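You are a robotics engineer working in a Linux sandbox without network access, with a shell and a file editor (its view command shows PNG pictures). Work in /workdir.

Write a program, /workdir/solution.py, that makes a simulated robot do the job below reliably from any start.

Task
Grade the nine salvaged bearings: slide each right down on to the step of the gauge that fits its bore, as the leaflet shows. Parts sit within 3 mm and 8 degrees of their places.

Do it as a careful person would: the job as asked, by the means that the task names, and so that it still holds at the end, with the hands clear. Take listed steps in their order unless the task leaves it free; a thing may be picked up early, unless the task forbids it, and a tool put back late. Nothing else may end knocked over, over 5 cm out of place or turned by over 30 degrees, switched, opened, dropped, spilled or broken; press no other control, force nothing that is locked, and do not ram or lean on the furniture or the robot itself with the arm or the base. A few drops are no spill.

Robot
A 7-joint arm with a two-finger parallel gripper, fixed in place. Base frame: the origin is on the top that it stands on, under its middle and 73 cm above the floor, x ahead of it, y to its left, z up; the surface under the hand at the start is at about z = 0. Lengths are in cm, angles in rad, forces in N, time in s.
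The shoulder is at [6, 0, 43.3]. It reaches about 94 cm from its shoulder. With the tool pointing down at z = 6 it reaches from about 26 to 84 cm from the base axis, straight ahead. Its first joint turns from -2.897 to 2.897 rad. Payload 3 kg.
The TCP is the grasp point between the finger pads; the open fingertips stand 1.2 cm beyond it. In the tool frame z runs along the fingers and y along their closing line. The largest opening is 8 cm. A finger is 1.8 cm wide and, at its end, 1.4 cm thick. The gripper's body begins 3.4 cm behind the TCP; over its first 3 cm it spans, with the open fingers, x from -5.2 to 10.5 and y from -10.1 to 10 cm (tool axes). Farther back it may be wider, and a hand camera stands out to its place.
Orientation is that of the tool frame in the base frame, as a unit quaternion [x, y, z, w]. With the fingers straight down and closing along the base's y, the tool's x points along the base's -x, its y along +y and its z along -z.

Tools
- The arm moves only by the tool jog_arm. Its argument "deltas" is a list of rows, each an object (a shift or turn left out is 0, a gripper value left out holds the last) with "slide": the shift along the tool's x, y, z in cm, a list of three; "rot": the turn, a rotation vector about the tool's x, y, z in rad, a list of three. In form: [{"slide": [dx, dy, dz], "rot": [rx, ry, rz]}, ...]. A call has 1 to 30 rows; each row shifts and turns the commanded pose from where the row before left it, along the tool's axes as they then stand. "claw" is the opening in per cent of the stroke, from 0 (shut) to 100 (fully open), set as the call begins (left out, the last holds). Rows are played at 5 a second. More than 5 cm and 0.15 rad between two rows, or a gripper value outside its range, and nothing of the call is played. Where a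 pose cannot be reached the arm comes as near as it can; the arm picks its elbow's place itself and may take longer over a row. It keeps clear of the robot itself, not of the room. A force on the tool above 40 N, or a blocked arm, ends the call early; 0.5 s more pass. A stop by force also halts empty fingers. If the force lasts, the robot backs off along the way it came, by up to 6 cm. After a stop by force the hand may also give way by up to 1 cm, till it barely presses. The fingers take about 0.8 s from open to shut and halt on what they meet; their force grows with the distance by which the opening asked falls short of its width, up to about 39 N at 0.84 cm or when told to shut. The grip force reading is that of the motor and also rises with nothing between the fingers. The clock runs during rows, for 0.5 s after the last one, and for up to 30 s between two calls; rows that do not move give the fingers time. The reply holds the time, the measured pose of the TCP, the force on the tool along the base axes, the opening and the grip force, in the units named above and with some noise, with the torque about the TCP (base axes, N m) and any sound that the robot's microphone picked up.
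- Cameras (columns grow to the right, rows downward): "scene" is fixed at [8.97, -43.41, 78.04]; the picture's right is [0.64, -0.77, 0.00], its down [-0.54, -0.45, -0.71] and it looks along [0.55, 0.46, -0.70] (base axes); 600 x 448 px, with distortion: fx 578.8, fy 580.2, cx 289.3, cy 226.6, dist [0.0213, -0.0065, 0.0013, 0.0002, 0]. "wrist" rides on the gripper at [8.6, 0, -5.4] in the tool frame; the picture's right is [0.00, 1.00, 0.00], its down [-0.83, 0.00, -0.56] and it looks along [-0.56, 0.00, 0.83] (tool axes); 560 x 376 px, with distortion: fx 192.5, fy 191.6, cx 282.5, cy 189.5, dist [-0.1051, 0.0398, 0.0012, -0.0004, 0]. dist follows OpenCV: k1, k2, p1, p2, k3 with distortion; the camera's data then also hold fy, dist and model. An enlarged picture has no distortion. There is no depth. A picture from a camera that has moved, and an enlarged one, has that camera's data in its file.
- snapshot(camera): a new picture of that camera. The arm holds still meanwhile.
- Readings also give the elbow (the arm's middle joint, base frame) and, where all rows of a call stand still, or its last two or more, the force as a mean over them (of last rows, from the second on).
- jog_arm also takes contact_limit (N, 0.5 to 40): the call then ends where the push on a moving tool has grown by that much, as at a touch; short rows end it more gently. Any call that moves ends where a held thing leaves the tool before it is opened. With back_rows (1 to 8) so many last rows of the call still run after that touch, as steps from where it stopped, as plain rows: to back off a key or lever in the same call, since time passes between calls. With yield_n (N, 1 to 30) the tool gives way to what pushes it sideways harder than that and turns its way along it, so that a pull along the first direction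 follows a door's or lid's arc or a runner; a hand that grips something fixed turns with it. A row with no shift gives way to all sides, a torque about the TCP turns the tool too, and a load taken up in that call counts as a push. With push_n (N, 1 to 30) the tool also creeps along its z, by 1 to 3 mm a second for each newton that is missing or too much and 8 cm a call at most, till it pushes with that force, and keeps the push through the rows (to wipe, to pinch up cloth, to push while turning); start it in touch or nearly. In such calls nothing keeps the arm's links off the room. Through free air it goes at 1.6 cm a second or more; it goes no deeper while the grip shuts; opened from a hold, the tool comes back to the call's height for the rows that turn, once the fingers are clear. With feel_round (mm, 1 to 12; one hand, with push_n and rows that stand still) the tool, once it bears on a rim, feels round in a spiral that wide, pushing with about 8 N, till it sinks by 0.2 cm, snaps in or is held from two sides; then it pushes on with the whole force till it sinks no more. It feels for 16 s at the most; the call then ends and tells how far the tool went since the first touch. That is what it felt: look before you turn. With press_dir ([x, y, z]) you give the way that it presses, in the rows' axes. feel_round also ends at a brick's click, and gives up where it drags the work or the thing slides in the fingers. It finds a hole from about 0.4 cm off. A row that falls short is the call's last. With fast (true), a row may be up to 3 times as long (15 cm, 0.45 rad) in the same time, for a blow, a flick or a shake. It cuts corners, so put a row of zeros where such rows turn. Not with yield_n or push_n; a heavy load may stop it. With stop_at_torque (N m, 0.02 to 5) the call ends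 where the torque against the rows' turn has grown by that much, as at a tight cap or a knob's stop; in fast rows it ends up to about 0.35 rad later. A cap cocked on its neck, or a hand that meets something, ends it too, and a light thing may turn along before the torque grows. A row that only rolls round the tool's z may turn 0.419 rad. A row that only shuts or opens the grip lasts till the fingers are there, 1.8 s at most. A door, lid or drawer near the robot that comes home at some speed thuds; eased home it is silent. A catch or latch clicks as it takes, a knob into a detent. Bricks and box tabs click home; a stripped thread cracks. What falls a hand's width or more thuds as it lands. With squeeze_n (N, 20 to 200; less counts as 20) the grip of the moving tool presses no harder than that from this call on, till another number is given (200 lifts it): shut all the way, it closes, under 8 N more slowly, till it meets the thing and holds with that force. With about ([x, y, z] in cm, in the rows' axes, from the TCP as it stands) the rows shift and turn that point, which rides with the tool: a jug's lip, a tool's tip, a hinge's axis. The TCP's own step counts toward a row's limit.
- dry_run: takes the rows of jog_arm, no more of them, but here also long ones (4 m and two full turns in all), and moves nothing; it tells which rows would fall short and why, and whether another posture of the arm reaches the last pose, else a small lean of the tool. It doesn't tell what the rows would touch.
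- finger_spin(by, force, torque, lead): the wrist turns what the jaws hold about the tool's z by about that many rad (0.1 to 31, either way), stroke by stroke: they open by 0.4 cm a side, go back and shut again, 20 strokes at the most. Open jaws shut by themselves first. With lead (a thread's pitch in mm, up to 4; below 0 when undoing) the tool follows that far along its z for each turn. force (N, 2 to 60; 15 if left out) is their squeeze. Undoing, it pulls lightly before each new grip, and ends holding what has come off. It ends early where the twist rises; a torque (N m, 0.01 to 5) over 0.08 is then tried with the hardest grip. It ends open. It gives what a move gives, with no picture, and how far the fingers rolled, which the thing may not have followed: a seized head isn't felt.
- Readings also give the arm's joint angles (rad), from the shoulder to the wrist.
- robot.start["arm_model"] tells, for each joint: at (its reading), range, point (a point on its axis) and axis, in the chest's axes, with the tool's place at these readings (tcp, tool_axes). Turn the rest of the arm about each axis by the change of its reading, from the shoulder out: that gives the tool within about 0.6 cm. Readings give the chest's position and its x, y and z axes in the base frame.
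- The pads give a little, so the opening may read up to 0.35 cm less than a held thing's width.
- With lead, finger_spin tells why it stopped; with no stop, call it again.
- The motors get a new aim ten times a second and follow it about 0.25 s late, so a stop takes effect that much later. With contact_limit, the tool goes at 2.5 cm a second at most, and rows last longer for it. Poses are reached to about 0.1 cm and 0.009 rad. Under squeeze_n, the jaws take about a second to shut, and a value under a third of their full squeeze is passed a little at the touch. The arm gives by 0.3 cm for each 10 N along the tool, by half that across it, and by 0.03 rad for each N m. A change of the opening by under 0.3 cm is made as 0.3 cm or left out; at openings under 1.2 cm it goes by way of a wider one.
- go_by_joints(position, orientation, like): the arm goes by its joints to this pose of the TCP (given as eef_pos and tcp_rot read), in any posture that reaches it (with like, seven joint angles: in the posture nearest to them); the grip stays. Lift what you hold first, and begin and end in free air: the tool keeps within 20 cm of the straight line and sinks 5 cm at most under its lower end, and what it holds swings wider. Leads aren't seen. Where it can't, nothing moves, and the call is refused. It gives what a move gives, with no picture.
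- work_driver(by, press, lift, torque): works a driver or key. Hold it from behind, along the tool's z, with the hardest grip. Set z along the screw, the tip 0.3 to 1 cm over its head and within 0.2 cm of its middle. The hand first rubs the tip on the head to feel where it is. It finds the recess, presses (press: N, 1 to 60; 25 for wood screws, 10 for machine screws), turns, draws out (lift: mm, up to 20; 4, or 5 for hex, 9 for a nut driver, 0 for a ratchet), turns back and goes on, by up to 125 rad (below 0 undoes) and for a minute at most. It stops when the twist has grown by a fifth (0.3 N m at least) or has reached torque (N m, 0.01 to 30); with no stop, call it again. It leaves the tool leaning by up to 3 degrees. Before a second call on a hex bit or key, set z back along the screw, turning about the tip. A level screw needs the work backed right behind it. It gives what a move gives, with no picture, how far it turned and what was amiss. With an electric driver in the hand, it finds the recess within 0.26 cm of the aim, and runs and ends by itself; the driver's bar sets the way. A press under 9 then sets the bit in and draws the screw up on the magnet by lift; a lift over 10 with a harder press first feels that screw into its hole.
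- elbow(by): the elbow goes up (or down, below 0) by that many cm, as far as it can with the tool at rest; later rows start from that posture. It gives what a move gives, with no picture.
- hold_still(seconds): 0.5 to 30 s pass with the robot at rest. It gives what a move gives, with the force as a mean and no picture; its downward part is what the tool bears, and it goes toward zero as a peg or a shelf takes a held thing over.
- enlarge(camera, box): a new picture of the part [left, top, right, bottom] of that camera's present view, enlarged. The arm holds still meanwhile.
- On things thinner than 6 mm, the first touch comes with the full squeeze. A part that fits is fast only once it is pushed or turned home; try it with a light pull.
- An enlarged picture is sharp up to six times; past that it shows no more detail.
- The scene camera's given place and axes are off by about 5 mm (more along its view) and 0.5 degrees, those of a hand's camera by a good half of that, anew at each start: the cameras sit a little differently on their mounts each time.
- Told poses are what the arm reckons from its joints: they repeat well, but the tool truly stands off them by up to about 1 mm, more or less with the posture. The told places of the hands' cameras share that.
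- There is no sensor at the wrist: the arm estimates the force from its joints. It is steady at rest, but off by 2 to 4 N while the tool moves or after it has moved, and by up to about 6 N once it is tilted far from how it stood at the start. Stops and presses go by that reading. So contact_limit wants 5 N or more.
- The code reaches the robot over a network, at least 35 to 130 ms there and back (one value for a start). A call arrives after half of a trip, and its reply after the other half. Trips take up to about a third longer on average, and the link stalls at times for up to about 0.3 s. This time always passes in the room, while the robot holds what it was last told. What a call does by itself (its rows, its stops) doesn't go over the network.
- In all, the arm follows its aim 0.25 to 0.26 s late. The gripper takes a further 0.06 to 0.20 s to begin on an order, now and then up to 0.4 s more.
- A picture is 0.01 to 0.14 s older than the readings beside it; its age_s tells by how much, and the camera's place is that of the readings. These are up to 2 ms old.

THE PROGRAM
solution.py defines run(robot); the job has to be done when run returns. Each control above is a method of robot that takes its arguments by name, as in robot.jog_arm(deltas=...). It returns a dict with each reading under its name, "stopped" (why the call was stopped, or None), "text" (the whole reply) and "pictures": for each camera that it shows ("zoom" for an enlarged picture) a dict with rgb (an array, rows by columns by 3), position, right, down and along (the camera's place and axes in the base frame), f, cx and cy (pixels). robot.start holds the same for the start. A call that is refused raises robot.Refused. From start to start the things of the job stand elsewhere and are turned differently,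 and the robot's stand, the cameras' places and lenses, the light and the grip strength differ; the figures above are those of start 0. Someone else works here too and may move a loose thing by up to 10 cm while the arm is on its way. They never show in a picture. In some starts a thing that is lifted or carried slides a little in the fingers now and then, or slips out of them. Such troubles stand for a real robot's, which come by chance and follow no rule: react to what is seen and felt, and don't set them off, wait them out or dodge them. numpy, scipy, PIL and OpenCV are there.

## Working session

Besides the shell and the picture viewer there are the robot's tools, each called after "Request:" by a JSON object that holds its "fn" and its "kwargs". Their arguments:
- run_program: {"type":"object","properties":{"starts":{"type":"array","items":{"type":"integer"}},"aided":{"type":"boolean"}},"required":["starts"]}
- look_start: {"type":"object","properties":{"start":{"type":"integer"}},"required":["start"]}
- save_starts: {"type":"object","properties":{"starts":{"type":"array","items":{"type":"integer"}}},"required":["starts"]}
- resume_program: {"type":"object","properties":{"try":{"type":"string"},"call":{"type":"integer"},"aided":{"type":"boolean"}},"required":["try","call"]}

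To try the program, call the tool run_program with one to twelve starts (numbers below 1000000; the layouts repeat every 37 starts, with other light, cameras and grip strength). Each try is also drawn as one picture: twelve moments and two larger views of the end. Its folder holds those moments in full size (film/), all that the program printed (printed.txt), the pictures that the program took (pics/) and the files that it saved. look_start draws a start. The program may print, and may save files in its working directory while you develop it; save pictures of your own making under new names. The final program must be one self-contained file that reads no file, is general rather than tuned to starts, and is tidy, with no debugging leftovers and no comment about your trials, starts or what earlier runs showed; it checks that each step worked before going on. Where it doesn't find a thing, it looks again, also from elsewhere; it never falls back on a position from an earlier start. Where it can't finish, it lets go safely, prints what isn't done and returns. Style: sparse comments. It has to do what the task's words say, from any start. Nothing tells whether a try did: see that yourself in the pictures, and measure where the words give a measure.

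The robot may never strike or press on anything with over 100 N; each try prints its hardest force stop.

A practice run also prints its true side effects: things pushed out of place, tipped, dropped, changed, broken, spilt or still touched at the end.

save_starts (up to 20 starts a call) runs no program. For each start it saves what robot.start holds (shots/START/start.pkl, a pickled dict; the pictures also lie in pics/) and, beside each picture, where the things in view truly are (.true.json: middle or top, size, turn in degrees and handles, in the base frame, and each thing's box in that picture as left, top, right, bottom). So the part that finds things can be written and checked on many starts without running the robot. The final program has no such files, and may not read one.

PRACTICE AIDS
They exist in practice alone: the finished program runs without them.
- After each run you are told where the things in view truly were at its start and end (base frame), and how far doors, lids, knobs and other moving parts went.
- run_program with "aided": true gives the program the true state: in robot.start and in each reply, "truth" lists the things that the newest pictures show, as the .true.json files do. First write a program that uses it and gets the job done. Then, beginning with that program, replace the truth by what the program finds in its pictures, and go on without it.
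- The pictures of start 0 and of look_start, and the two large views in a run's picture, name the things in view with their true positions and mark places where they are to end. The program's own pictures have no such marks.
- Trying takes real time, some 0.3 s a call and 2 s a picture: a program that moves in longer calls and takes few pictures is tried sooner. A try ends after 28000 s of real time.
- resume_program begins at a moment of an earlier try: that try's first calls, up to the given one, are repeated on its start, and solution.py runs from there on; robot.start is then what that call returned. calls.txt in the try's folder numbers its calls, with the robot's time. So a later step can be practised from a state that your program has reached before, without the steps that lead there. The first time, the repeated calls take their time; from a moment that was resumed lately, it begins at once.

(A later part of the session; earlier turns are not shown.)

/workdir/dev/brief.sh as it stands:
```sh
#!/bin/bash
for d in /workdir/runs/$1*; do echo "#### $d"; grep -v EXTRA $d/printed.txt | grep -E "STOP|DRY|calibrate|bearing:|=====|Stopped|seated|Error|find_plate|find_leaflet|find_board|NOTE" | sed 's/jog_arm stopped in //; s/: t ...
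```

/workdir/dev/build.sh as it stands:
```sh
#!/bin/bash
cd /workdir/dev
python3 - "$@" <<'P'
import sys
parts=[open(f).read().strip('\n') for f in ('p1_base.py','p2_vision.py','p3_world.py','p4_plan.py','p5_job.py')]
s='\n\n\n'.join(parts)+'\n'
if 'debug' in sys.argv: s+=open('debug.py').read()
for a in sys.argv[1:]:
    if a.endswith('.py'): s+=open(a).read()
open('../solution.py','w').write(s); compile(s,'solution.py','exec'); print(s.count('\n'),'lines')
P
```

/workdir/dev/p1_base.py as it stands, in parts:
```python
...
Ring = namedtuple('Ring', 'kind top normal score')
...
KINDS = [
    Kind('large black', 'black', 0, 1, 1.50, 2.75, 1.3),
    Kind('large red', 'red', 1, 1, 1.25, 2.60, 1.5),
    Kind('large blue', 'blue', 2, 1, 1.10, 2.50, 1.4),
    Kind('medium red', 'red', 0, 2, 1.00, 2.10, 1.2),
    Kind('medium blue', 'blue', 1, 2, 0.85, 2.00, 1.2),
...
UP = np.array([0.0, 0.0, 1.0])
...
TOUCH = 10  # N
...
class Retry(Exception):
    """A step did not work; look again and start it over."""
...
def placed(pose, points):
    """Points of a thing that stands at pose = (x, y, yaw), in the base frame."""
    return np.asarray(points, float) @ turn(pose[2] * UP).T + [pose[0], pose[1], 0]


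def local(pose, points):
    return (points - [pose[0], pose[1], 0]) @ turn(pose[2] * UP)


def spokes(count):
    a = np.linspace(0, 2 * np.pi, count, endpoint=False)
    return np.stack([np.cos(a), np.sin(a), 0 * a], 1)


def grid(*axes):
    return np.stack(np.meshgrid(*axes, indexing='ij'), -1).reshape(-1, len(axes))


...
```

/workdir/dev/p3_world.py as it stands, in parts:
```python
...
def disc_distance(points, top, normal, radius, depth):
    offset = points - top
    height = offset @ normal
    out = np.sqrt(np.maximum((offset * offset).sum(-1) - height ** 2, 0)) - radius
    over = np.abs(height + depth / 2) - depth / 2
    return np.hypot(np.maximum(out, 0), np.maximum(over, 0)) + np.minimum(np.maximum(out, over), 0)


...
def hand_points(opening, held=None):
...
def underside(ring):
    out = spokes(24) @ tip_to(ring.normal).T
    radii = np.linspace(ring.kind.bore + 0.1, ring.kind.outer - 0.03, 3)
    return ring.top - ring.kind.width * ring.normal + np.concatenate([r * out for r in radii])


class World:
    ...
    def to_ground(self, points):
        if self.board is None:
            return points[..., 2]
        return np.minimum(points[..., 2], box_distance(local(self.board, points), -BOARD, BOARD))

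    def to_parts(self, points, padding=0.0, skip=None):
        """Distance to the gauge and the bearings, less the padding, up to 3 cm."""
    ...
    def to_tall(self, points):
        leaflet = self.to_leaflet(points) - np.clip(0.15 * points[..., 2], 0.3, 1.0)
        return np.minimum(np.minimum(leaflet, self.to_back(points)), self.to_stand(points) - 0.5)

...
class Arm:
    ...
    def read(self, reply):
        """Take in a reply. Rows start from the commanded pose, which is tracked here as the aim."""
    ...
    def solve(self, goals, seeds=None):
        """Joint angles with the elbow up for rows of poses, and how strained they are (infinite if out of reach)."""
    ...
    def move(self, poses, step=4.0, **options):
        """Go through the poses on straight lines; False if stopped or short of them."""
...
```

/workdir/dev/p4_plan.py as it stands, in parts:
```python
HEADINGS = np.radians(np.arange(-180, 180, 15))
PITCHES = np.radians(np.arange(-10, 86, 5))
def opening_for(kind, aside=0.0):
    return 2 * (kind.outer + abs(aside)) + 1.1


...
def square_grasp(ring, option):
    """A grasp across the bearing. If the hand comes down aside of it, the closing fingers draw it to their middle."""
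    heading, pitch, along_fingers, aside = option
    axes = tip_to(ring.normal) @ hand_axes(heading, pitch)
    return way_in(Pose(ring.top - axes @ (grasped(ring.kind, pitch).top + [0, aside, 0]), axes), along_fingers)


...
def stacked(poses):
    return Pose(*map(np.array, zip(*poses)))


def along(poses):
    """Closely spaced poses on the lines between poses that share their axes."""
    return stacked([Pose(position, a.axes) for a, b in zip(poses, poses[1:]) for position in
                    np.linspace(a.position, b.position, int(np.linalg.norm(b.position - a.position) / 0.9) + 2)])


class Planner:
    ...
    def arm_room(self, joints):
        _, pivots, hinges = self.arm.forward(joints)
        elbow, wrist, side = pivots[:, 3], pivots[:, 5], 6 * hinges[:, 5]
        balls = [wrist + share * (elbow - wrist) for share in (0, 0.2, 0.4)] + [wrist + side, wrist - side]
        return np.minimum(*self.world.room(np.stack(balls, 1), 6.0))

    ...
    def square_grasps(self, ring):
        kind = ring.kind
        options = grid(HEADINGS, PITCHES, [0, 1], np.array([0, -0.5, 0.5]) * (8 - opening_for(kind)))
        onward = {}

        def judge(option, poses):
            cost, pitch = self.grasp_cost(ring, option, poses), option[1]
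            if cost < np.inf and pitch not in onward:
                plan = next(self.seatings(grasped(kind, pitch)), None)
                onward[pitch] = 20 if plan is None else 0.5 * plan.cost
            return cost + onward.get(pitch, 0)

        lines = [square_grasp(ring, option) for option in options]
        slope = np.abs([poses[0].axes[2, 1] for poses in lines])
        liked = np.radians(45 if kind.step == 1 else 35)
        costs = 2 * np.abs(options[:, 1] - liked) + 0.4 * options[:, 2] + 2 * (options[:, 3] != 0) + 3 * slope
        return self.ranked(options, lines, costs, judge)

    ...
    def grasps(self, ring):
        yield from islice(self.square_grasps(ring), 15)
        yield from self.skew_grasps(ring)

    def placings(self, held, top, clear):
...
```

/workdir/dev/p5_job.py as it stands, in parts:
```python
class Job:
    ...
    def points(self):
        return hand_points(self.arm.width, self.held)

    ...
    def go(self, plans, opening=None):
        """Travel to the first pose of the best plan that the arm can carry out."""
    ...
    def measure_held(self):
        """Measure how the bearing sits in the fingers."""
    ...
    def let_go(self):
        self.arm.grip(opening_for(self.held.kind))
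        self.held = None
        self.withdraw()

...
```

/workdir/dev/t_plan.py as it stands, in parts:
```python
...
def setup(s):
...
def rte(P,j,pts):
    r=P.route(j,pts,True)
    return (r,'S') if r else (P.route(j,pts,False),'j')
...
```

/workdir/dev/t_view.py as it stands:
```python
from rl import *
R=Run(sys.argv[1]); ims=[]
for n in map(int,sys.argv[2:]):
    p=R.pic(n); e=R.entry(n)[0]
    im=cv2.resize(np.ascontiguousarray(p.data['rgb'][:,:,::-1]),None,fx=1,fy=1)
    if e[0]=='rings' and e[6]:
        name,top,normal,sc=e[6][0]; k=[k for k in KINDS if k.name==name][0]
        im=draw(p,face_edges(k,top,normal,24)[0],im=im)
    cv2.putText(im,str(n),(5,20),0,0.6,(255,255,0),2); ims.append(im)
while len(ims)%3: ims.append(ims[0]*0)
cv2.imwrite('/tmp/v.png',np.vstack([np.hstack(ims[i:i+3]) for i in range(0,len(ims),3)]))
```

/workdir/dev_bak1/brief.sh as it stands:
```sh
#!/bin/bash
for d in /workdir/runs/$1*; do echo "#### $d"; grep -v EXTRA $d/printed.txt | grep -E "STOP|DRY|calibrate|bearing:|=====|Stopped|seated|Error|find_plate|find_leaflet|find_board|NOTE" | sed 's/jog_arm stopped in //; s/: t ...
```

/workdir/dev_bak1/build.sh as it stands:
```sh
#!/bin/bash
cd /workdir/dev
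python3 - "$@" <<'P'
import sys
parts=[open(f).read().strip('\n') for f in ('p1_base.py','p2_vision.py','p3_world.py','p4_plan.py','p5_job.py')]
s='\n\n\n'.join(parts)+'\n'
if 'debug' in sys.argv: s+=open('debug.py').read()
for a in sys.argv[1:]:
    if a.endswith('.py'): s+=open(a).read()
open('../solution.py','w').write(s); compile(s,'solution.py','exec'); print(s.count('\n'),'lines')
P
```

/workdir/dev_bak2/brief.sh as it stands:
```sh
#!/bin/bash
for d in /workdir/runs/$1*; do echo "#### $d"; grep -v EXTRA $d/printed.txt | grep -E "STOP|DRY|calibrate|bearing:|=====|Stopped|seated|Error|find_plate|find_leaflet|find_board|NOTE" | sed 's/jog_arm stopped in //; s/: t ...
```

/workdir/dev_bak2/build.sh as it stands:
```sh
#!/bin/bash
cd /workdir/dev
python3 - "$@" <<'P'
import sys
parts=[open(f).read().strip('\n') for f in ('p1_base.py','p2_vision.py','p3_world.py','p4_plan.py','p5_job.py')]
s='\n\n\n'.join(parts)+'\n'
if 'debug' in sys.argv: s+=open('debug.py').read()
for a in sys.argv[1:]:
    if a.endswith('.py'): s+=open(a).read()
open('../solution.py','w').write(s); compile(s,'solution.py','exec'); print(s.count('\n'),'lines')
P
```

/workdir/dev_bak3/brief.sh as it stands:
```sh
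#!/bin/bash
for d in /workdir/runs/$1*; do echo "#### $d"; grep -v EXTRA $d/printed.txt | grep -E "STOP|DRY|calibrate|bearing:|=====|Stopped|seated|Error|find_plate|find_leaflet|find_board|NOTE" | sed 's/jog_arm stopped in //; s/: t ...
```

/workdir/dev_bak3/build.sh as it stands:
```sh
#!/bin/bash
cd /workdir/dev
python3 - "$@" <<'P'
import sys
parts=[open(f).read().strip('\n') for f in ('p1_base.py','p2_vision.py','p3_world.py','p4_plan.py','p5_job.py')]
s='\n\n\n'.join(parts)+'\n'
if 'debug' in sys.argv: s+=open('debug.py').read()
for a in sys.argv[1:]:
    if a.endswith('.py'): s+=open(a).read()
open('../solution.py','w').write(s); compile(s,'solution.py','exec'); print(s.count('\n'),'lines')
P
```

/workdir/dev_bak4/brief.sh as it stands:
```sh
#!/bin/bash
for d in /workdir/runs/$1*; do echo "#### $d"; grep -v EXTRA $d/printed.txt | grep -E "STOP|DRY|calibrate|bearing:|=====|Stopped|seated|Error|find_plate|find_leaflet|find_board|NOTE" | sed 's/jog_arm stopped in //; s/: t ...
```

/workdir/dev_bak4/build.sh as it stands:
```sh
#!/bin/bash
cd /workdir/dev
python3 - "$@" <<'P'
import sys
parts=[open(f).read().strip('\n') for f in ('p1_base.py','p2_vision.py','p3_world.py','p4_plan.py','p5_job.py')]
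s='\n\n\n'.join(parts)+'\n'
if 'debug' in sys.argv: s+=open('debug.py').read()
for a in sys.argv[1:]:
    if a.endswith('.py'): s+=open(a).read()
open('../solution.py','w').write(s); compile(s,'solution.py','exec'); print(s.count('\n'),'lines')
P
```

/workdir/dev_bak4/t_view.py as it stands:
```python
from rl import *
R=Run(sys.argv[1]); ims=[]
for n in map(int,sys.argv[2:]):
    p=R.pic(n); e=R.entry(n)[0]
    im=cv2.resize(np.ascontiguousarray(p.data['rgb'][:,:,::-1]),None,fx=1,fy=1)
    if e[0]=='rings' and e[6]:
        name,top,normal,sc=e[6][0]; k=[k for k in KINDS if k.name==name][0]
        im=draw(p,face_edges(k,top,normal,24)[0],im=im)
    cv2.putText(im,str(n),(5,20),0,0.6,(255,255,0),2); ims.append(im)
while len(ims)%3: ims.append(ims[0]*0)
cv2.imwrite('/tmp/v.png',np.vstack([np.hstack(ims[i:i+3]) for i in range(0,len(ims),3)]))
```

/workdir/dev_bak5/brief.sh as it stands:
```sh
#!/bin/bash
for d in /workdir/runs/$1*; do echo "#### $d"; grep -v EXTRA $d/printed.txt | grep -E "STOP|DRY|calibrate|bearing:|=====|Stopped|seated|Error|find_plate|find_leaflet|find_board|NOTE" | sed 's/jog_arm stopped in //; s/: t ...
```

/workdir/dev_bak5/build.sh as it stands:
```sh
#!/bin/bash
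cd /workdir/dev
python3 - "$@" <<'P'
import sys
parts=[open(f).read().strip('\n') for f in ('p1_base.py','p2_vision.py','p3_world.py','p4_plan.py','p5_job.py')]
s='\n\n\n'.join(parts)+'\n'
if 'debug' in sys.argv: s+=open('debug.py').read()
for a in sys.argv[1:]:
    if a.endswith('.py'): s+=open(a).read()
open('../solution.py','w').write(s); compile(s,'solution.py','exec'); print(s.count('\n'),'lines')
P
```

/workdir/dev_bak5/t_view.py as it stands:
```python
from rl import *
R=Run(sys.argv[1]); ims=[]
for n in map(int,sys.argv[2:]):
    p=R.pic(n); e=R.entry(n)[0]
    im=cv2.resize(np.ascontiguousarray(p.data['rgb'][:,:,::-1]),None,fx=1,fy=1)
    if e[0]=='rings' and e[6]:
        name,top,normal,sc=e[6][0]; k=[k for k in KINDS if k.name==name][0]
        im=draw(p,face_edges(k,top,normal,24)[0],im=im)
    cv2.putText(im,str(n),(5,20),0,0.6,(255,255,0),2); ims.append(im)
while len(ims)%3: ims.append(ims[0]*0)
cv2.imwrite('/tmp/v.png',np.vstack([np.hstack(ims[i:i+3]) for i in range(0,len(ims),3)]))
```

Request:
{"fn": "run_program", "kwargs": {"starts": [56,51], "aided": true}}

```text
start 56: the program ran to its end; ended at 552 s after 283 calls; force stops 0; side effects: none; picture: runs/023_start56/film.png
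truly, at the start (base frame, cm): large black bearing middle [72.5, 15.9, 1.9], turned 38.0 degrees; medium red bearing middle [78.6, 0.3, 1.8], turned 67.0 degrees; small blue bearing middle [31.5, -5.2, 1.7], turned 107.0 degrees; large red bearing middle [26.2, 7.6, 2.0], turned -70.0 degrees; medium blue bearing middle [38.0, 16.8, 1.8], turned -70.0 degrees; small black bearing middle [71.4, 6.4, 1.7], turned -45.0 degrees; large blue bearing middle [69.1, -9.3, 1.9], turned 168.0 degrees; medium black bearing middle [28.0, 15.6, 1.8], turned 18.0 degrees; small red bearing middle [36.6, 7.0, 1.6], turned -73.0 degrees; bearing gauge middle [53.0, 6.5, 5.3], turned 0.0 degrees; bearing board middle [53.0, 5.0, 0.6], turned 0.0 degrees; leaflet middle [49.3, 34.6, 13.3], turned 9.0 degrees
truly, at the end (base frame, cm): large black bearing middle [44.5, 7.0, 4.3], turned 29.0 degrees; medium red bearing middle [44.5, 7.0, 6.2], turned 7.0 degrees; small blue bearing middle [44.5, 7.0, 8.0], turned 121.0 degrees; large red bearing middle [53.0, 7.0, 4.4], turned 1.0 degrees; medium blue bearing middle [53.0, 7.0, 6.4], turned -10.0 degrees; small black bearing middle [53.0, 7.0, 8.2], turned 63.0 degrees; large blue bearing middle [61.5, 7.0, 4.3], turned 115.0 degrees; medium black bearing middle [61.5, 7.0, 6.3], turned 36.0 degrees; small red bearing middle [61.5, 7.0, 7.9], turned 152.0 degrees; bearing gauge middle [53.0, 6.5, 5.3], turned 0.0 degrees; bearing board middle [53.0, 5.0, 0.6], turned 0.0 degrees; leaflet middle [49.3, 34.6, 13.3], turned 9.0 degrees

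start 51: the program ran to its end; ended at 850 s after 365 calls; force stops 0; side effects: none; picture: runs/023_start51/film.png
truly, at the start (base frame, cm): large black bearing middle [59.4, 35.4, 1.9], turned 45.0 degrees; medium red bearing middle [70.7, 34.7, 1.8], turned 45.0 degrees; small blue bearing middle [39.7, -5.9, 1.7], turned -172.0 degrees; large red bearing middle [32.0, -3.2, 2.0], turned 5.0 degrees; medium blue bearing middle [32.5, 9.2, 1.8], turned 45.0 degrees; small black bearing middle [65.0, 28.3, 1.7], turned 45.0 degrees; large blue bearing middle [74.0, 28.5, 1.9], turned 153.0 degrees; medium black bearing middle [20.5, 0.2, 0.6], turned 29.0 degrees; small red bearing middle [36.1, 2.7, 1.6], turned -125.0 degrees; bearing gauge middle [50.6, 17.3, 5.3], turned 45.0 degrees; bearing board middle [51.6, 16.3, 0.6], turned 45.0 degrees; leaflet middle [31.2, 38.6, 13.3], turned 53.0 degrees
truly, at the end (base frame, cm): large black bearing middle [44.1, 11.7, 4.3], turned -90.0 degrees; medium red bearing middle [44.2, 11.7, 6.2], turned 56.0 degrees; small blue bearing middle [44.2, 11.7, 8.0], turned -80.0 degrees; large red bearing middle [50.2, 17.7, 4.4], turned 0.0 degrees; medium blue bearing middle [50.2, 17.7, 6.4], turned 46.0 degrees; small black bearing middle [50.2, 17.7, 8.2], turned 92.0 degrees; large blue bearing middle [56.2, 23.7, 4.3], turned -111.0 degrees; medium black bearing middle [56.2, 23.7, 6.3], turned -161.0 degrees; small red bearing middle [44.2, 37.7, 0.4], turned 178.0 degrees; leaflet middle [31.2, 38.6, 13.3], turned 53.0 degrees; bearing gauge middle [50.6, 17.3, 5.3], turned 45.0 degrees; bearing board middle [51.6, 16.3, 0.6], turned 45.0 degrees
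```

```bash
cd /workdir/dev; ./brief.sh 023 | grep -v "True \[" | grep -vE "find_plate|find_board|find_leaflet|calibrate" | head -80
```

```text
#### /workdir/runs/023_start51
large black bearing: NOTE dropped at [-8.56  0.27 12.51]
   NOTE pick large black local [-8.56  0.26  5.67] tilt 20 score 0.96
large red bearing: NOTE dropped at [-0.1   0.14 13.52]
large blue bearing: NOTE dropped at [ 8.07  0.54 13.27]
medium red bearing: NOTE dropped at [-9.4   1.41 13.71]
   NOTE pick medium red local [-16.35   4.9    3.19] tilt 90 score 0.72
medium blue bearing: NOTE dropped at [-0.    0.5  13.35]
medium black bearing: NOTE dropped at [ 8.77  1.49 12.15]
   NOTE pick medium black local [ 8.11 11.34  1.75] tilt 0 score 0.94
small blue bearing: NOTE dropped at [-0.41  0.47 11.97]
   NOTE pick small blue local [-6.8  -9.39  1.7 ] tilt 0 score 0.97
small black bearing: NOTE dropped at [ 0.07  1.28 12.71]
   NOTE pick small black local [ 2.43 11.15  1.65] tilt 0 score 0.93
small red bearing: NOTE dropped at [ 8.54  0.96 13.33]
   NOTE pick small red local [ 9.91 18.67  0.4 ] tilt 0 score 0.76
small red bearing: no clear way for the arm
   NOTE pick small red local [10.02 18.85  0.48] tilt 4 score 0.80
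small red bearing: no clear way for the arm
   NOTE pick small red local [ 9.97 18.95  0.68] tilt 14 score 0.81
small red bearing: no clear way for the arm
   NOTE pick small red local [10.02 18.86  0.46] tilt 3 score 0.82
small red bearing: no clear way for the arm
   NOTE pick small red local [10.02 18.82  0.5 ] tilt 5 score 0.79
small red bearing: no clear way for the arm
  [1139 76.5] grade: ======== small red False [44.2, 37.7, 0.4]
   NOTE pick small red local [ 9.96 18.94  0.69] tilt 15 score 0.78
small red bearing: no clear way for the arm
   NOTE pick small red local [ 9.99 18.83  0.47] tilt 4 score 0.82
small red bearing: no clear way for the arm
   NOTE pick small red local [ 9.98 18.85  0.4 ] tilt 0 score 0.82
small red bearing: no clear way for the arm
   NOTE pick small red local [ 9.96 18.94  0.67] tilt 14 score 0.79
small red bearing: no clear way for the arm
   NOTE pick small red local [ 9.97 18.97  0.68] tilt 14 score 0.79
small red bearing: no clear way for the arm
   NOTE pick small red local [10.01 18.97  0.68] tilt 14 score 0.79
small red bearing: no clear way for the arm
  [1375 117.5] grade: ======== small red False [44.2, 37.7, 0.4]
Not seated: small red
#### /workdir/runs/023_start56
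large black bearing: NOTE dropped at [-8.3   1.62 12.71]
   NOTE pick large black local [-7.07  7.75  2.58] tilt 16 score 0.82
large red bearing: NOTE dropped at [ 0.21  0.5  13.01]
large blue bearing: NOTE dropped at [ 7.29  0.94 12.78]
   NOTE pick large blue local [2.49 8.82 1.9 ] tilt 0 score 0.93
medium black bearing: NOTE dropped at [ 8.72  0.89 13.33]
   NOTE pick medium black local [8.59 0.61 7.59] tilt 18 score 0.78
small black bearing: NOTE dropped at [ 7.85  0.5  12.59]
   NOTE pick small black local [3.58 0.85 4.36] tilt 58 score 0.77
All nine bearings are seated.
```

```bash
cd /workdir/dev; sed -n 1,40p t_plan.py; grep -n "find_leaflet\|find_board" ../runs/023_start51/printed.txt; grep -B6 -A3 "no clear way" ../runs/023_start51/printed.txt | head -40
```

```text
import pickle,time,sys,types
from util import truth
exec(''.join(open(f).read() for f in ('p1_base.py','p2_vision.py','p3_world.py','p4_plan.py')))
np.set_printoptions(precision=2,suppress=True,linewidth=200)
def setup(s):
    d=pickle.load(open(f'../shots/{s}/start.pkl','rb')); T=truth(s)
    arm=Arm(types.SimpleNamespace(start=d)); w=World()
    pose=lambda t: np.r_[t['centre'][:2],np.radians(t['yaw'])]
    if 'bearing gauge' in T: w.gauge=pose(T['bearing gauge'])
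    else:
        g=find_plate(Picture(d['pictures']['scene']))[0]; g[2]=np.round(g[2]/(np.pi/4))*np.pi/4
        if np.cos(g[2])*g[0]+np.sin(g[2])*g[1]<0: g[2]+=np.pi
        w.gauge=g
    w.board=np.r_[placed(w.gauge,[0,-1.5,0])[:2],w.gauge[2]]
    w.leaflet=pose(T['leaflet']) if 'leaflet' in T else find_leaflet([Picture(d['pictures']['scene'])],w.gauge)[0]
    for k in KINDS:
        t=T.get(k.name+' bearing')
        if t is None: print('   missing',k.name); continue
        c=np.array(t['centre']); n=UP
        if t['tilt']:
            l=local(w.board,c); e=np.abs(l[:2])-BOARD[:2]; o=np.zeros(3); o[e.argmax()]=np.sign(l[e.argmax()])
            a=np.radians(t['tilt']); n=turn(w.board[2]*UP)@o*np.sin(a)+UP*np.cos(a)
            c[2]=k.outer*np.sin(a)+k.width/2*np.cos(a)-0.02
        else: c[2]=t['foot_top_z'][0]+k.width/2
        w.loose[k]=w.settled(Ring(k,c+n*k.width/2,n,1))
    return arm,w,Planner(arm,w)
def rte(P,j,pts):
    r=P.route(j,pts,True)
    return (r,'S') if r else (P.route(j,pts,False),'j')
if __name__=='__main__':
  for s in map(int,sys.argv[1:]):
    arm,w,P=setup(s); print('start',s,'gauge',w.gauge)
    for k in KINDS:
        if k not in w.loose: continue
        r=w.loose[k]; t=time.time(); rt=None
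        for n,g in enumerate(islice(P.grasps(r),25)):
            t1=time.time(); rt,m1=rte(P,g.joints,hand_points(opening_for(k)))
            if rt: break
        if rt is None: print('  ',k.name,'NO GRASP',r.top,r.normal); del w.loose[k]; continue
        t2=time.time(); arm.joints=g.joints; del w.loose[k]
10:  [  21 0.6] find_leaflet: (('ERR', array([ 0.14, -0.02,  0.03])), 0.69)
21:  [  46 0.6] find_leaflet: (('ERR', array([ 0.17, -0.1 , -0.43])), 0.69)
22:  [  47 0.7] find_board: (('ERR', array([ 0.2 , -0.07,  0.07])), 0.83)
  [1006 0.5] go: cost 0.4 opt [30.  0.] at [59.63 25.68 12.75] q [ 0.3   0.96  0.21  1.38 -0.21  1.44  0.05] plan-q [-0.16  0.01  0.22  0.01 -0.17  0.01  0.1 ]
small red bearing: NOTE dropped at [ 8.54  0.96 13.33]
  [1013 0.4] go: cost 0.5 opt [30. 35.  3.] at [61.02 26.85 19.56] q [ 0.31  0.9   0.22  1.29 -0.19  1.58  0.04] plan-q [-0.16  0.01  0.23 -0.   -0.16  0.01  0.09]
  [1015 0.7] find_rings: #76 doubt
        small red 0.76 c [44.36 37.48  0.57] tilt 0.8 ERR [ 0.16 -0.22  0.17]/180
   NOTE pick small red local [ 9.91 18.67  0.4 ] tilt 0 score 0.76
small red bearing: no clear way for the arm
  [1039 0.4] go: cost 0.5 opt [45. 35.  3.] at [48.4  41.56 19.55] q [ 0.53  0.85  0.33  1.41 -0.22  1.53  0.12] plan-q [-0.25  0.03  0.33 -0.   -0.22  0.02  0.13]
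  [1041 0.8] find_rings: #77 doubt
        small red 0.80 c [44.3  37.69  0.49] tilt 3.8 ERR [ 0.1  -0.01  0.09]/180
   NOTE pick small red local [10.02 18.85  0.48] tilt 4 score 0.80
small red bearing: no clear way for the arm
  [1060 0.4] go: cost 0.5 opt [45. 35.  3.] at [48.39 41.74 19.66] q [ 0.53  0.85  0.33  1.41 -0.22  1.54  0.12] plan-q [-0.25  0.03  0.33 -0.   -0.22  0.02  0.13]
  [1062 1.0] find_rings: #78 doubt
        small red 0.81 c [44.2  37.71  0.74] tilt 14.4 ERR [0.   0.01 0.34]/180
   NOTE pick small red local [ 9.97 18.95  0.68] tilt 14 score 0.81
  [1073 5.0] go: cost 4.1 opt [-45.  25.   0.   0.] at [44.44 37.57  9.72] q [0.26 0.75 0.36 2.02 0.6  0.73 0.85] plan-q [-0.21  0.03  0.21  0.02 -0.18 -0.09  0.11]
  [1075 0.6] find_rings: #79 doubt
        small red 0.86 c [44.26 37.71  0.51] tilt 1.5 ERR [0.06 0.01 0.11]/180
small red bearing: no clear way for the arm
  [1099 0.4] go: cost 0.7 opt [45. 35.  3.] at [48.27 41.76 19.52] q [ 0.52  0.86  0.35  1.41 -0.23  1.54  0.13] plan-q [-0.26  0.04  0.35 -0.   -0.23  0.02  0.14]
  [1102 1.1] find_rings: #80 doubt
        small red 0.82 c [44.29 37.69  0.46] tilt 3.1 ERR [ 0.09 -0.01  0.06]/180
   NOTE pick small red local [10.02 18.86  0.46] tilt 3 score 0.82
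small red bearing: no clear way for the arm
  [1125 0.4] go: cost 0.5 opt [45. 35.  3.] at [48.34 41.76 19.57] q [ 0.52  0.86  0.35  1.4  -0.23  1.54  0.13] plan-q [-0.26  0.04  0.35 -0.01 -0.23  0.02  0.14]
  [1127 0.9] find_rings: #81 doubt
        small red 0.79 c [44.32 37.67  0.5 ] tilt 5.0 ERR [ 0.12 -0.03  0.1 ]/180
   NOTE pick small red local [10.02 18.82  0.5 ] tilt 5 score 0.79
small red bearing: no clear way for the arm
  [1139 76.5] grade: ======== small red False [44.2, 37.7, 0.4]
  [1150 0.4] go: cost 0.5 opt [45. 35.  3.] at [48.34 41.76 19.58] q [ 0.52  0.86  0.35  1.4  -0.23  1.54  0.13] plan-q [-0.26  0.04  0.35 -0.01 -0.23  0.02  0.14]
  [1152 0.7] find_rings: #82 doubt
        small red 0.78 c [44.22 37.7   0.77] tilt 14.7 ERR [ 0.02 -0.    0.37]/180
   NOTE pick small red local [ 9.96 18.94  0.69] tilt 15 score 0.78
  [1164 4.5] go: cost 4.0 opt [-45.  25.   0.   0.] at [44.53 37.56  9.64] q [0.28 0.75 0.35 2.01 0.6  0.75 0.86] plan-q [-0.2   0.03  0.2   0.02 -0.18 -0.08  0.1 ]
  [1165 0.5] find_rings: #83 doubt
        small red 0.87 c [44.27 37.69  0.47] tilt 0.9 ERR [ 0.07 -0.01  0.07]/180
small red bearing: no clear way for the arm
  [1193 0.3] go: cost 0.7 opt [45. 35.  3.] at [48.33 41.77 19.58] q [ 0.52  0.86  0.34  1.41 -0.23  1.54  0.13] plan-q [-0.26  0.03  0.34 -0.   -0.22  0.02  0.13]
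```

```bash
cd /workdir/dev; ls ../shots | tr '\n' ' '; cat > t_foot.py <<'E'
from t_plan import *
arm,w,P=setup(14); k=KINDS[8]
w.loose={}; w.seated=KINDS[:8]
r=Ring(k,np.array([44.2,37.7,0.8]),UP,1); w.loose[k]=r
print(w.gauge,w.leaflet,local(w.leaflet,r.top),local(w.board,r.top))
for af in (0,1):
    print('along fingers',af)
    for pitch in range(-10,86,10):
      line=''
      for h in range(-180,180,15):
        opt=(np.radians(h),np.radians(pitch),af,0); poses=square_grasp(r,opt)
        L=along(poses); pts=hand_points(opening_for(k))
        cloud=L.position[:,None]+pts[:,:3]@poses[0].axes.T
        g=(w.to_ground(cloud)-pts[:,3]).min(); pa=w.to_parts(cloud,pts[:,3],k).min(); lf=(w.to_tall(cloud)-pts[:,3]).min()
        own=disc_distance(cloud,r.top,r.normal,k.outer,k.width).min()
        j,strain=arm.solve(stacked(poses[-1:])); j0,s0=arm.solve(stacked(poses[:1]),j)
        c=('g' if g<0.05 else '')+('p' if pa<0.05 else '')+('L' if lf<0.05 else '')+('o' if own<0.25 else '')+('R' if not np.isfinite(strain[0]+s0[0]) else '')+('A' if min(P.arm_room(j)[0],P.arm_room(j0)[0])<0 else '')
        line+='%-6s'%(c or '..')
      print('%3d'%pitch,line)
print('    '+''.join('%-6d'%h for h in range(-180,180,15)))
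E
python3 t_foot.py; python3 t_view.py 023_start51 76 77 79
```

```text
0 1 10 11 12 13 14 15 16 17 18 19 2 20 21 22 23 24 25 26 27 28 29 3 30 31 32 33 34 35 36 4 5 6 7 8 9 [50.6  17.3   0.79] [31.2  38.6   0.93] [  7.1  -10.92   0.8 ] [ 9.9  20.45  0.8 ]
along fingers 0
-10 L     L     L     LA    LA    LRA   LR    LRA   LRA   LA    LA    LA    LA    LA    LA    LA    LA    LA    LA    L     L     L     L     L     
  0 LA    LA    LA    LA    LA    LRA   LRA   LRA   LA    LA    LA    LA    LA    LA    LA    LA    LA    LA    LA    LA    LA    LA    LA    LA    
 10 LA    LA    LA    LA    LA    LR    LRA   LA    L     L     L     L     L     L     L     LA    LA    LA    LA    LA    LA    LA    LA    LA    
 20 LA    LA    LA    LA    LA    L     L     L     L     L     L     L     L     L     L     L     LA    LA    LA    LA    LA    LA    LA    LA    
 30 LA    LRA   LRA   LRA   LRA   LR    L     L     L     L     L     L     L     L     L     L     LA    LA    LA    LA    LA    LA    LA    LA    
 40 L     LRA   LRA   LRA   LRA   LRA   L     L     L     L     L     L     L     L     L     L     LA    LA    LA    LA    LA    LA    LA    L     
 50 LA    LRA   LRA   LRA   LRA   LRA   gL    gL    gL    gL    gL    gL    gL    L     L     L     LA    LA    LA    LA    LA    LA    LA    LA    
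 60 gLA   gLRA  gLRA  gLRA  gLRA  gLRA  gL    gpL   gpL   gpL   gL    gL    gL    gL    gL    gL    gLA   gLA   gLA   gLA   gLA   gLA   gLA   gLA   
 70 gLA   gLA   gLRA  gLRA  gLRA  gpLRA gpL   gpL   gpL   gpLA  gpLA  gpLA  gpL   gLR   gLRA  gLRA  gLRA  gLRA  gLA   gLA   gLA   gLA   gLA   gLA   
 80 gLA   gLA   gLRA  gLRA  gLRA  gpLA  gpLA  gpLA  gpLA  gpLA  gpLA  gpLA  gpLR  gLRA  gLRA  gLR   gLR   gLR   gLRA  gLA   gLA   gLA   gLA   gLA   
along fingers 1
-10 L     L     L     LA    LA    LRA   LR    LRA   LRA   LA    LA    LA    LA    LA    LA    LA    LA    LA    LA    L     L     L     L     L     
  0 LA    LA    LA    LA    LA    LRA   LRA   LRA   LA    LA    LA    LA    LA    LA    LA    LA    LA    LA    LA    LA    LA    LA    LA    LA    
 10 LA    LA    LA    LA    LA    LR    LRA   LA    L     L     L     L     L     L     L     LA    LA    LA    LA    LA    LA    LA    LA    LA    
 20 LA    LA    LA    LA    LA    L     L     L     L     L     L     L     L     L     L     L     LA    LA    LA    LA    LA    LA    LA    LA    
 30 LA    LRA   LRA   LRA   LRA   LR    L     L     L     L     L     L     L     L     L     L     LA    LA    LA    LA    LA    LA    LA    LA    
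 40 L     LRA   LRA   LRA   LRA   LRA   L     L     L     L     L     L     L     L     L     L     LA    LA    LA    LA    LA    LA    LA    LA    
 50 LA    LRA   LRA   LRA   LRA   LRA   gL    gL    gL    gL    gL    gL    gL    L     L     L     LA    LA    LA    LA    LA    LA    LA    LA    
 60 gLA   gLRA  gLRA  gLRA  gLRA  gLRA  gL    gpL   gpL   gpL   gL    gpL   gL    gLR   gLRA  gLRA  gLRA  gLRA  gLA   gLA   gLA   gLA   gLA   gLA   
 70 gLA   gLA   gLRA  gLRA  gLRA  gpLRA gpL   gpL   gpL   gpLA  gpLA  gpLA  gpLR  gLRA  gLRA  gLRA  gLR   gLRA  gLRA  gLA   gLA   gLA   gLA   gLA   
 80 gLA   gLA   gLRA  gLRA  gpLRA gpLA  gpLA  gpLA  gpLA  gpLA  gpLA  gpLRA gpLRA gLRA  gLRA  gLR   gLR   gLR   gLRA  gLRA  gLA   gLA   gLA   gLA   
    -180  -165  -150  -135  -120  -105  -90   -75   -60   -45   -30   -15   0     15    30    45    60    75    90    105   120   135   150   165   
```

View /tmp/v.png

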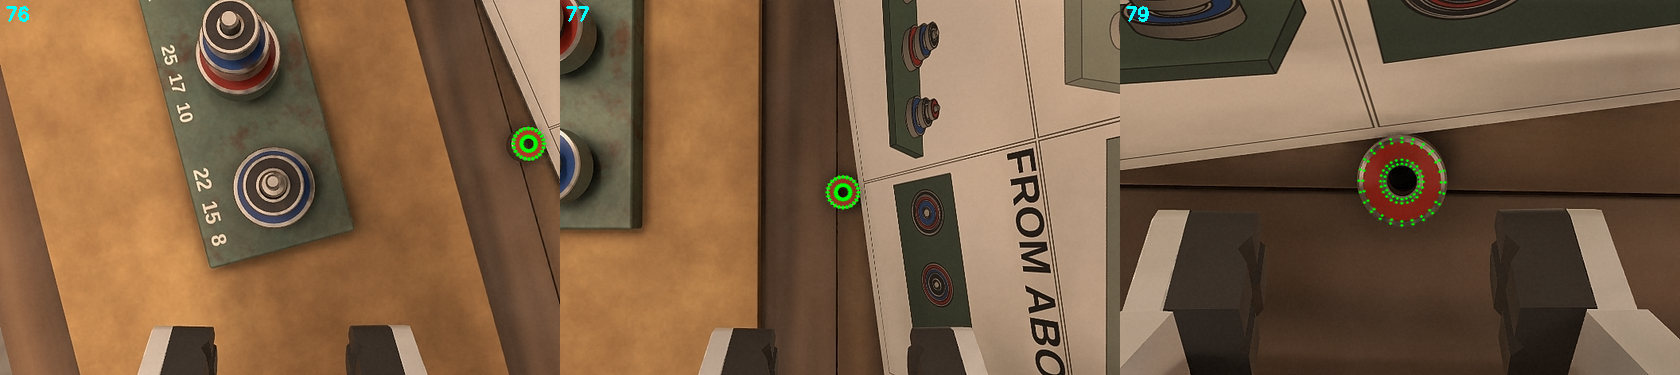

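```bash
cd /workdir/dev; python3 - <<'E'
def rep(f,pairs):
    s=open(f).read()
    for a,b in pairs:
        assert s.count(a)==1,(f,a)
        s=s.replace(a,b)
    open(f,'w').write(s)
rep('p3_world.py',[("np.clip(0.15 * points[..., 2], 0.3, 1.0)","np.clip(0.15 * points[..., 2] - 0.2, 0, 1)")])
rep('p4_plan.py',[("""        options = grid(HEADINGS, PITCHES, [0, 1], np.array([0, -0.5, 0.5]) * (8 - opening_for(kind)))
""","""        headings = np.r_[HEADINGS, self.world.leaflet[2] - np.pi / 2]
        options = grid(headings, PITCHES, [0, 1], np.array([0, -0.5, 0.5]) * (8 - opening_for(kind)))
""")])
E
cat > t_foot.py <<'E'
from t_plan import *
from multiprocessing import Pool
def one(a):
    s,ki,x,err=a
    arm,w,P=setup(s); k=KINDS[ki]; w.loose={}; w.seated=KINDS[:ki]
    r=Ring(k,placed(w.leaflet,[x,-9.65-k.outer-0.05+err,k.width]),UP,1); w.loose[k]=r
    if w.to_ground(underside(r)).min()<-0.01: return a,'on board'
    for g in islice(P.grasps(r),25):
        if rte(P,g.joints,hand_points(opening_for(k)))[0]: return a,np.degrees(g.option[:2]).round(),g.option[2:],round(g.cost,1)
    return a,'NONE',r.top
if __name__=='__main__':
    with Pool(4) as p:
        for r in p.map(one,[(s,ki,x,e) for s in (14,0,5,19) for ki in (8,7,4,0) for x,e in ((7,0),(-6,0.2))]): print(*r)
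E
timeout 550 python3 t_foot.py | grep -v missing
```

```text
(14, 8, 7, 0) [-37.  40.] [0. 0.] 2.8
(14, 8, -6, 0.2) [-37.  40.] [0. 0.] 3.3
(14, 7, 7, 0) [-37.  40.] [0. 0.] 1.9
(14, 7, -6, 0.2) [-37.  40.] [0. 0.] 2.5
(14, 4, 7, 0) [-37.  35.] [0. 0.] 1.2
(14, 4, -6, 0.2) [-37.  40.] [0. 0.] 1.4
(14, 0, 7, 0) [-30.  40.] [0. 0.] 1.7
(14, 0, -6, 0.2) [-30.  40.] [0. 0.] 1.7
(0, 8, 7, 0) [-96.  40.] [0. 0.] 3.3
(0, 8, -6, 0.2) [-96.  40.] [0. 0.] 3.9
(0, 7, 7, 0) [-96.  40.] [0. 0.] 2.4
(0, 7, -6, 0.2) [-96.  40.] [0. 0.] 3.0
(0, 4, 7, 0) [-96.  35.] [0. 0.] 1.8
(0, 4, -6, 0.2) [-96.  40.] [0. 0.] 2.0
(0, 0, 7, 0) on board
(0, 0, -6, 0.2) [-90.  40.] [0. 0.] 2.3
(5, 8, 7, 0) [-83.  40.] [0. 0.] 3.0
(5, 8, -6, 0.2) [-83.  40.] [0. 0.] 3.7
(5, 7, 7, 0) [-83.  40.] [0. 0.] 2.1
(5, 7, -6, 0.2) [-83.  40.] [0. 0.] 2.8
(5, 4, 7, 0) [-83.  35.] [0. 0.] 1.4
(5, 4, -6, 0.2) [-83.  35.] [0. 0.] 1.8
(5, 0, 7, 0) [-75.  40.] [0. 0.] 1.9
(5, 0, -6, 0.2) [-75.  40.] [0. 0.] 2.1
(19, 8, 7, 0) [-80.  40.] [0. 0.] 3.1
(19, 8, -6, 0.2) [-80.  40.] [0. 0.] 3.8
(19, 7, 7, 0) [-80.  40.] [0. 0.] 2.3
(19, 7, -6, 0.2) [-80.  40.] [0. 0.] 2.9
(19, 4, 7, 0) [-80.  35.] [0. 0.] 1.6
(19, 4, -6, 0.2) [-80.  40.] [0. 0.] 1.9
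(19, 0, 7, 0) [-75.  40.] [0. 0.] 2.1
(19, 0, -6, 0.2) [-75.  40.] [0. 0.] 2.3
```

```bash
cd /workdir/dev; cat > x_foot.py <<'E'

_slide = Job.slide_on
_dropped = set()
def slide_on(self, kind):
    if kind in _dropped or KINDS.index(kind) not in (1, 5, 7, 8):
        return _slide(self, kind)
    _dropped.add(kind)
    self.measure_held()
    for x, gap in product((7, -6, 0, 14), (0.1, 0.3, 0.5)):
        spot = placed(self.world.leaflet, [x, -9.65 - kind.outer - gap, 0])
        if self.world.to_ground(spot + kind.outer * spokes(12) + 0.1 * UP).min() < 0: continue
        with suppress(Retry):
            plan = self.go(self.planner.placings(self.held, spot + kind.width * UP, 5))
            self.way_out = plan.poses[1:2]
            self.move(plan.poses[1:], 0.5, contact_limit=TOUCH)
            self.world.last_seen[kind] = spot
            self.let_go()
        if self.held is None:
            raise Retry('NOTE laid at the leaflet %s %s' % (x, gap))
    return _slide(self, kind)
Job.slide_on = slide_on
E
./build.sh debug x_foot.py
```

```text
1475 lines
```

Request:
{"fn": "run_program", "kwargs": {"starts": [51,56,42], "aided": true}}

```text
start 51: the program ran to its end; ended at 503 s after 257 calls; force stops 0; side effects: none; picture: runs/024_start51/film.png
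truly, at the start (base frame, cm): large black bearing middle [59.4, 35.4, 1.9], turned 45.0 degrees; medium red bearing middle [70.7, 34.7, 1.8], turned 45.0 degrees; small blue bearing middle [39.7, -5.9, 1.7], turned -172.0 degrees; large red bearing middle [32.0, -3.2, 2.0], turned 5.0 degrees; medium blue bearing middle [32.5, 9.2, 1.8], turned 45.0 degrees; small black bearing middle [65.0, 28.3, 1.7], turned 45.0 degrees; large blue bearing middle [74.0, 28.5, 1.9], turned 153.0 degrees; medium black bearing middle [20.5, 0.2, 0.6], turned 29.0 degrees; small red bearing middle [36.1, 2.7, 1.6], turned -125.0 degrees; bearing gauge middle [50.6, 17.3, 5.3], turned 45.0 degrees; bearing board middle [51.6, 16.3, 0.6], turned 45.0 degrees; leaflet middle [31.2, 38.6, 13.3], turned 53.0 degrees
truly, at the end (base frame, cm): large black bearing middle [44.2, 11.7, 4.3], turned -90.0 degrees; medium red bearing middle [44.2, 11.6, 6.2], turned -60.0 degrees; small blue bearing middle [44.2, 11.7, 8.0], turned -142.0 degrees; large red bearing middle [50.2, 17.7, 4.4], turned 5.0 degrees; medium blue bearing middle [50.2, 17.6, 6.4], turned 45.0 degrees; small black bearing middle [50.2, 17.7, 8.2], turned 45.0 degrees; large blue bearing middle [56.2, 23.7, 4.3], turned -102.0 degrees; medium black bearing middle [56.2, 23.7, 6.3], turned 34.0 degrees; small red bearing middle [56.2, 23.7, 7.9], turned -103.0 degrees; bearing gauge middle [50.5, 17.3, 5.3], turned 45.0 degrees; bearing board middle [51.6, 16.3, 0.6], turned 45.0 degrees; leaflet middle [31.2, 38.6, 13.3], turned 53.0 degrees

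start 56: the program ran to its end; ended at 516 s after 247 calls; force stops 0; side effects: none; picture: runs/024_start56/film.png
truly, at the start (base frame, cm): large black bearing middle [72.5, 15.9, 1.9], turned 38.0 degrees; medium red bearing middle [78.6, 0.3, 1.8], turned 67.0 degrees; small blue bearing middle [31.5, -5.2, 1.7], turned 107.0 degrees; large red bearing middle [26.2, 7.6, 2.0], turned -70.0 degrees; medium blue bearing middle [38.0, 16.8, 1.8], turned -70.0 degrees; small black bearing middle [71.4, 6.4, 1.7], turned -45.0 degrees; large blue bearing middle [69.1, -9.3, 1.9], turned 168.0 degrees; medium black bearing middle [28.0, 15.6, 1.8], turned 18.0 degrees; small red bearing middle [36.6, 7.0, 1.6], turned -73.0 degrees; bearing gauge middle [53.0, 6.5, 5.3], turned 0.0 degrees; bearing board middle [53.0, 5.0, 0.6], turned 0.0 degrees; leaflet middle [49.3, 34.6, 13.3], turned 9.0 degrees
truly, at the end (base frame, cm): large black bearing middle [44.5, 7.0, 4.3], turned -22.0 degrees; medium red bearing middle [44.5, 7.0, 6.2], turned 7.0 degrees; small blue bearing middle [44.5, 7.0, 8.0], turned 137.0 degrees; large red bearing middle [53.0, 7.0, 4.4], turned -39.0 degrees; medium blue bearing middle [53.0, 7.0, 6.4], turned -40.0 degrees; small black bearing middle [53.0, 7.0, 8.2], turned -31.0 degrees; large blue bearing middle [61.5, 7.0, 4.3], turned 139.0 degrees; medium black bearing middle [61.5, 7.0, 6.3], turned -13.0 degrees; small red bearing middle [61.5, 7.0, 7.9], turned 143.0 degrees; bearing gauge middle [53.0, 6.5, 5.3], turned 0.0 degrees; bearing board middle [53.0, 5.0, 0.6], turned 0.0 degrees; leaflet middle [49.3, 34.6, 13.3], turned 9.0 degrees

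start 42: the program ran to its end; ended at 532 s after 276 calls; force stops 0; side effects: none; picture: runs/024_start42/film.png
truly, at the start (base frame, cm): large black bearing middle [77.0, 15.4, 1.9], turned -4.0 degrees; medium red bearing middle [85.6, 2.1, 1.8], turned -56.0 degrees; small blue bearing middle [43.1, -8.5, 1.7], turned 26.0 degrees; large red bearing middle [36.1, -1.7, 2.0], turned -166.0 degrees; medium blue bearing middle [38.7, 17.9, 1.8], turned 80.0 degrees; small black bearing middle [79.4, 6.4, 1.7], turned 175.0 degrees; large blue bearing middle [74.0, -8.7, 1.9], turned 96.0 degrees; medium black bearing middle [31.1, 17.5, 1.8], turned -86.0 degrees; small red bearing middle [41.7, 8.0, 1.6], turned 2.0 degrees; bearing gauge middle [58.0, 6.5, 5.3], turned 0.0 degrees; bearing board middle [58.0, 5.0, 0.6], turned 0.0 degrees; leaflet middle [65.5, 35.2, 13.3], turned 7.0 degrees
truly, at the end (base frame, cm): large black bearing middle [49.5, 7.0, 4.3], turned -79.0 degrees; medium red bearing middle [49.5, 7.0, 6.2], turned 139.0 degrees; small blue bearing middle [49.5, 7.0, 8.0], turned 55.0 degrees; large red bearing middle [58.0, 7.0, 4.4], turned -136.0 degrees; medium blue bearing middle [58.0, 7.0, 6.4], turned 65.0 degrees; small black bearing middle [58.0, 7.0, 8.2], turned -75.0 degrees; large blue bearing middle [66.5, 7.0, 4.3], turned 81.0 degrees; medium black bearing middle [66.5, 7.0, 6.3], turned -122.0 degrees; small red bearing middle [66.5, 7.0, 7.9], turned -169.0 degrees; bearing gauge middle [58.0, 6.5, 5.3], turned 0.0 degrees; bearing board middle [58.0, 5.0, 0.6], turned 0.0 degrees; leaflet middle [65.4, 35.2, 13.3], turned 7.0 degrees
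```

```bash
cd /workdir/dev; ./brief.sh 024 | grep -v "True \[" | grep -vE "find_plate|find_board|find_leaflet|calibrate" | head -80; ./build.sh; grep -n "#" ../solution.py; grep -n "print\|truth" ../solution.py
```

```text
#### /workdir/runs/024_start42
large red bearing: NOTE laid at the leaflet 7 0.1
medium black bearing: NOTE laid at the leaflet 7 0.1
small black bearing: NOTE laid at the leaflet 7 0.3
small red bearing: NOTE laid at the leaflet 7 0.1
All nine bearings are seated.
#### /workdir/runs/024_start51
large red bearing: NOTE laid at the leaflet 7 0.1
medium black bearing: NOTE laid at the leaflet 7 0.1
small red bearing: NOTE laid at the leaflet 7 0.1
All nine bearings are seated.
#### /workdir/runs/024_start56
large red bearing: NOTE laid at the leaflet 7 0.1
small red bearing: NOTE laid at the leaflet 7 0.1
small red bearing: no clear way for the arm
All nine bearings are seated.
1384 lines
18:# In the leaflet's order; bore and outer are radii (cm).
30:BOARD = np.array([30.5, 14.5, 1.2])  # half length, half width, top
33:# For each post: the collar, then its three steps.
41:# The wrist camera in the tool frame; the columns are its right, down and along.
44:TOUCH = 10  # N
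45:# Side to look at the gauge from (rad), and distance.
47:# Offsets from the post's axis for the successive attempts to enter a step.
49:SURE = 0.7  # score of a bearing that is seen well
510:# Corners, point spacing and padding of the gripper's body, the plug on its back and the camera.
666:        # Near its limits the arm swings its elbow out.
1203:                # The gauge may hide it from the standoff.
1277:            # Under load the hand gives way along its fingers, which shifts a leaning hand sideways.
1358:                print(f'{kind.name} bearing: {reason}')
1380:        print(f'Stopped: {reason}')
1384:    print('Not seated: ' + ', '.join(missing) if missing else 'All nine bearings are seated.')
```

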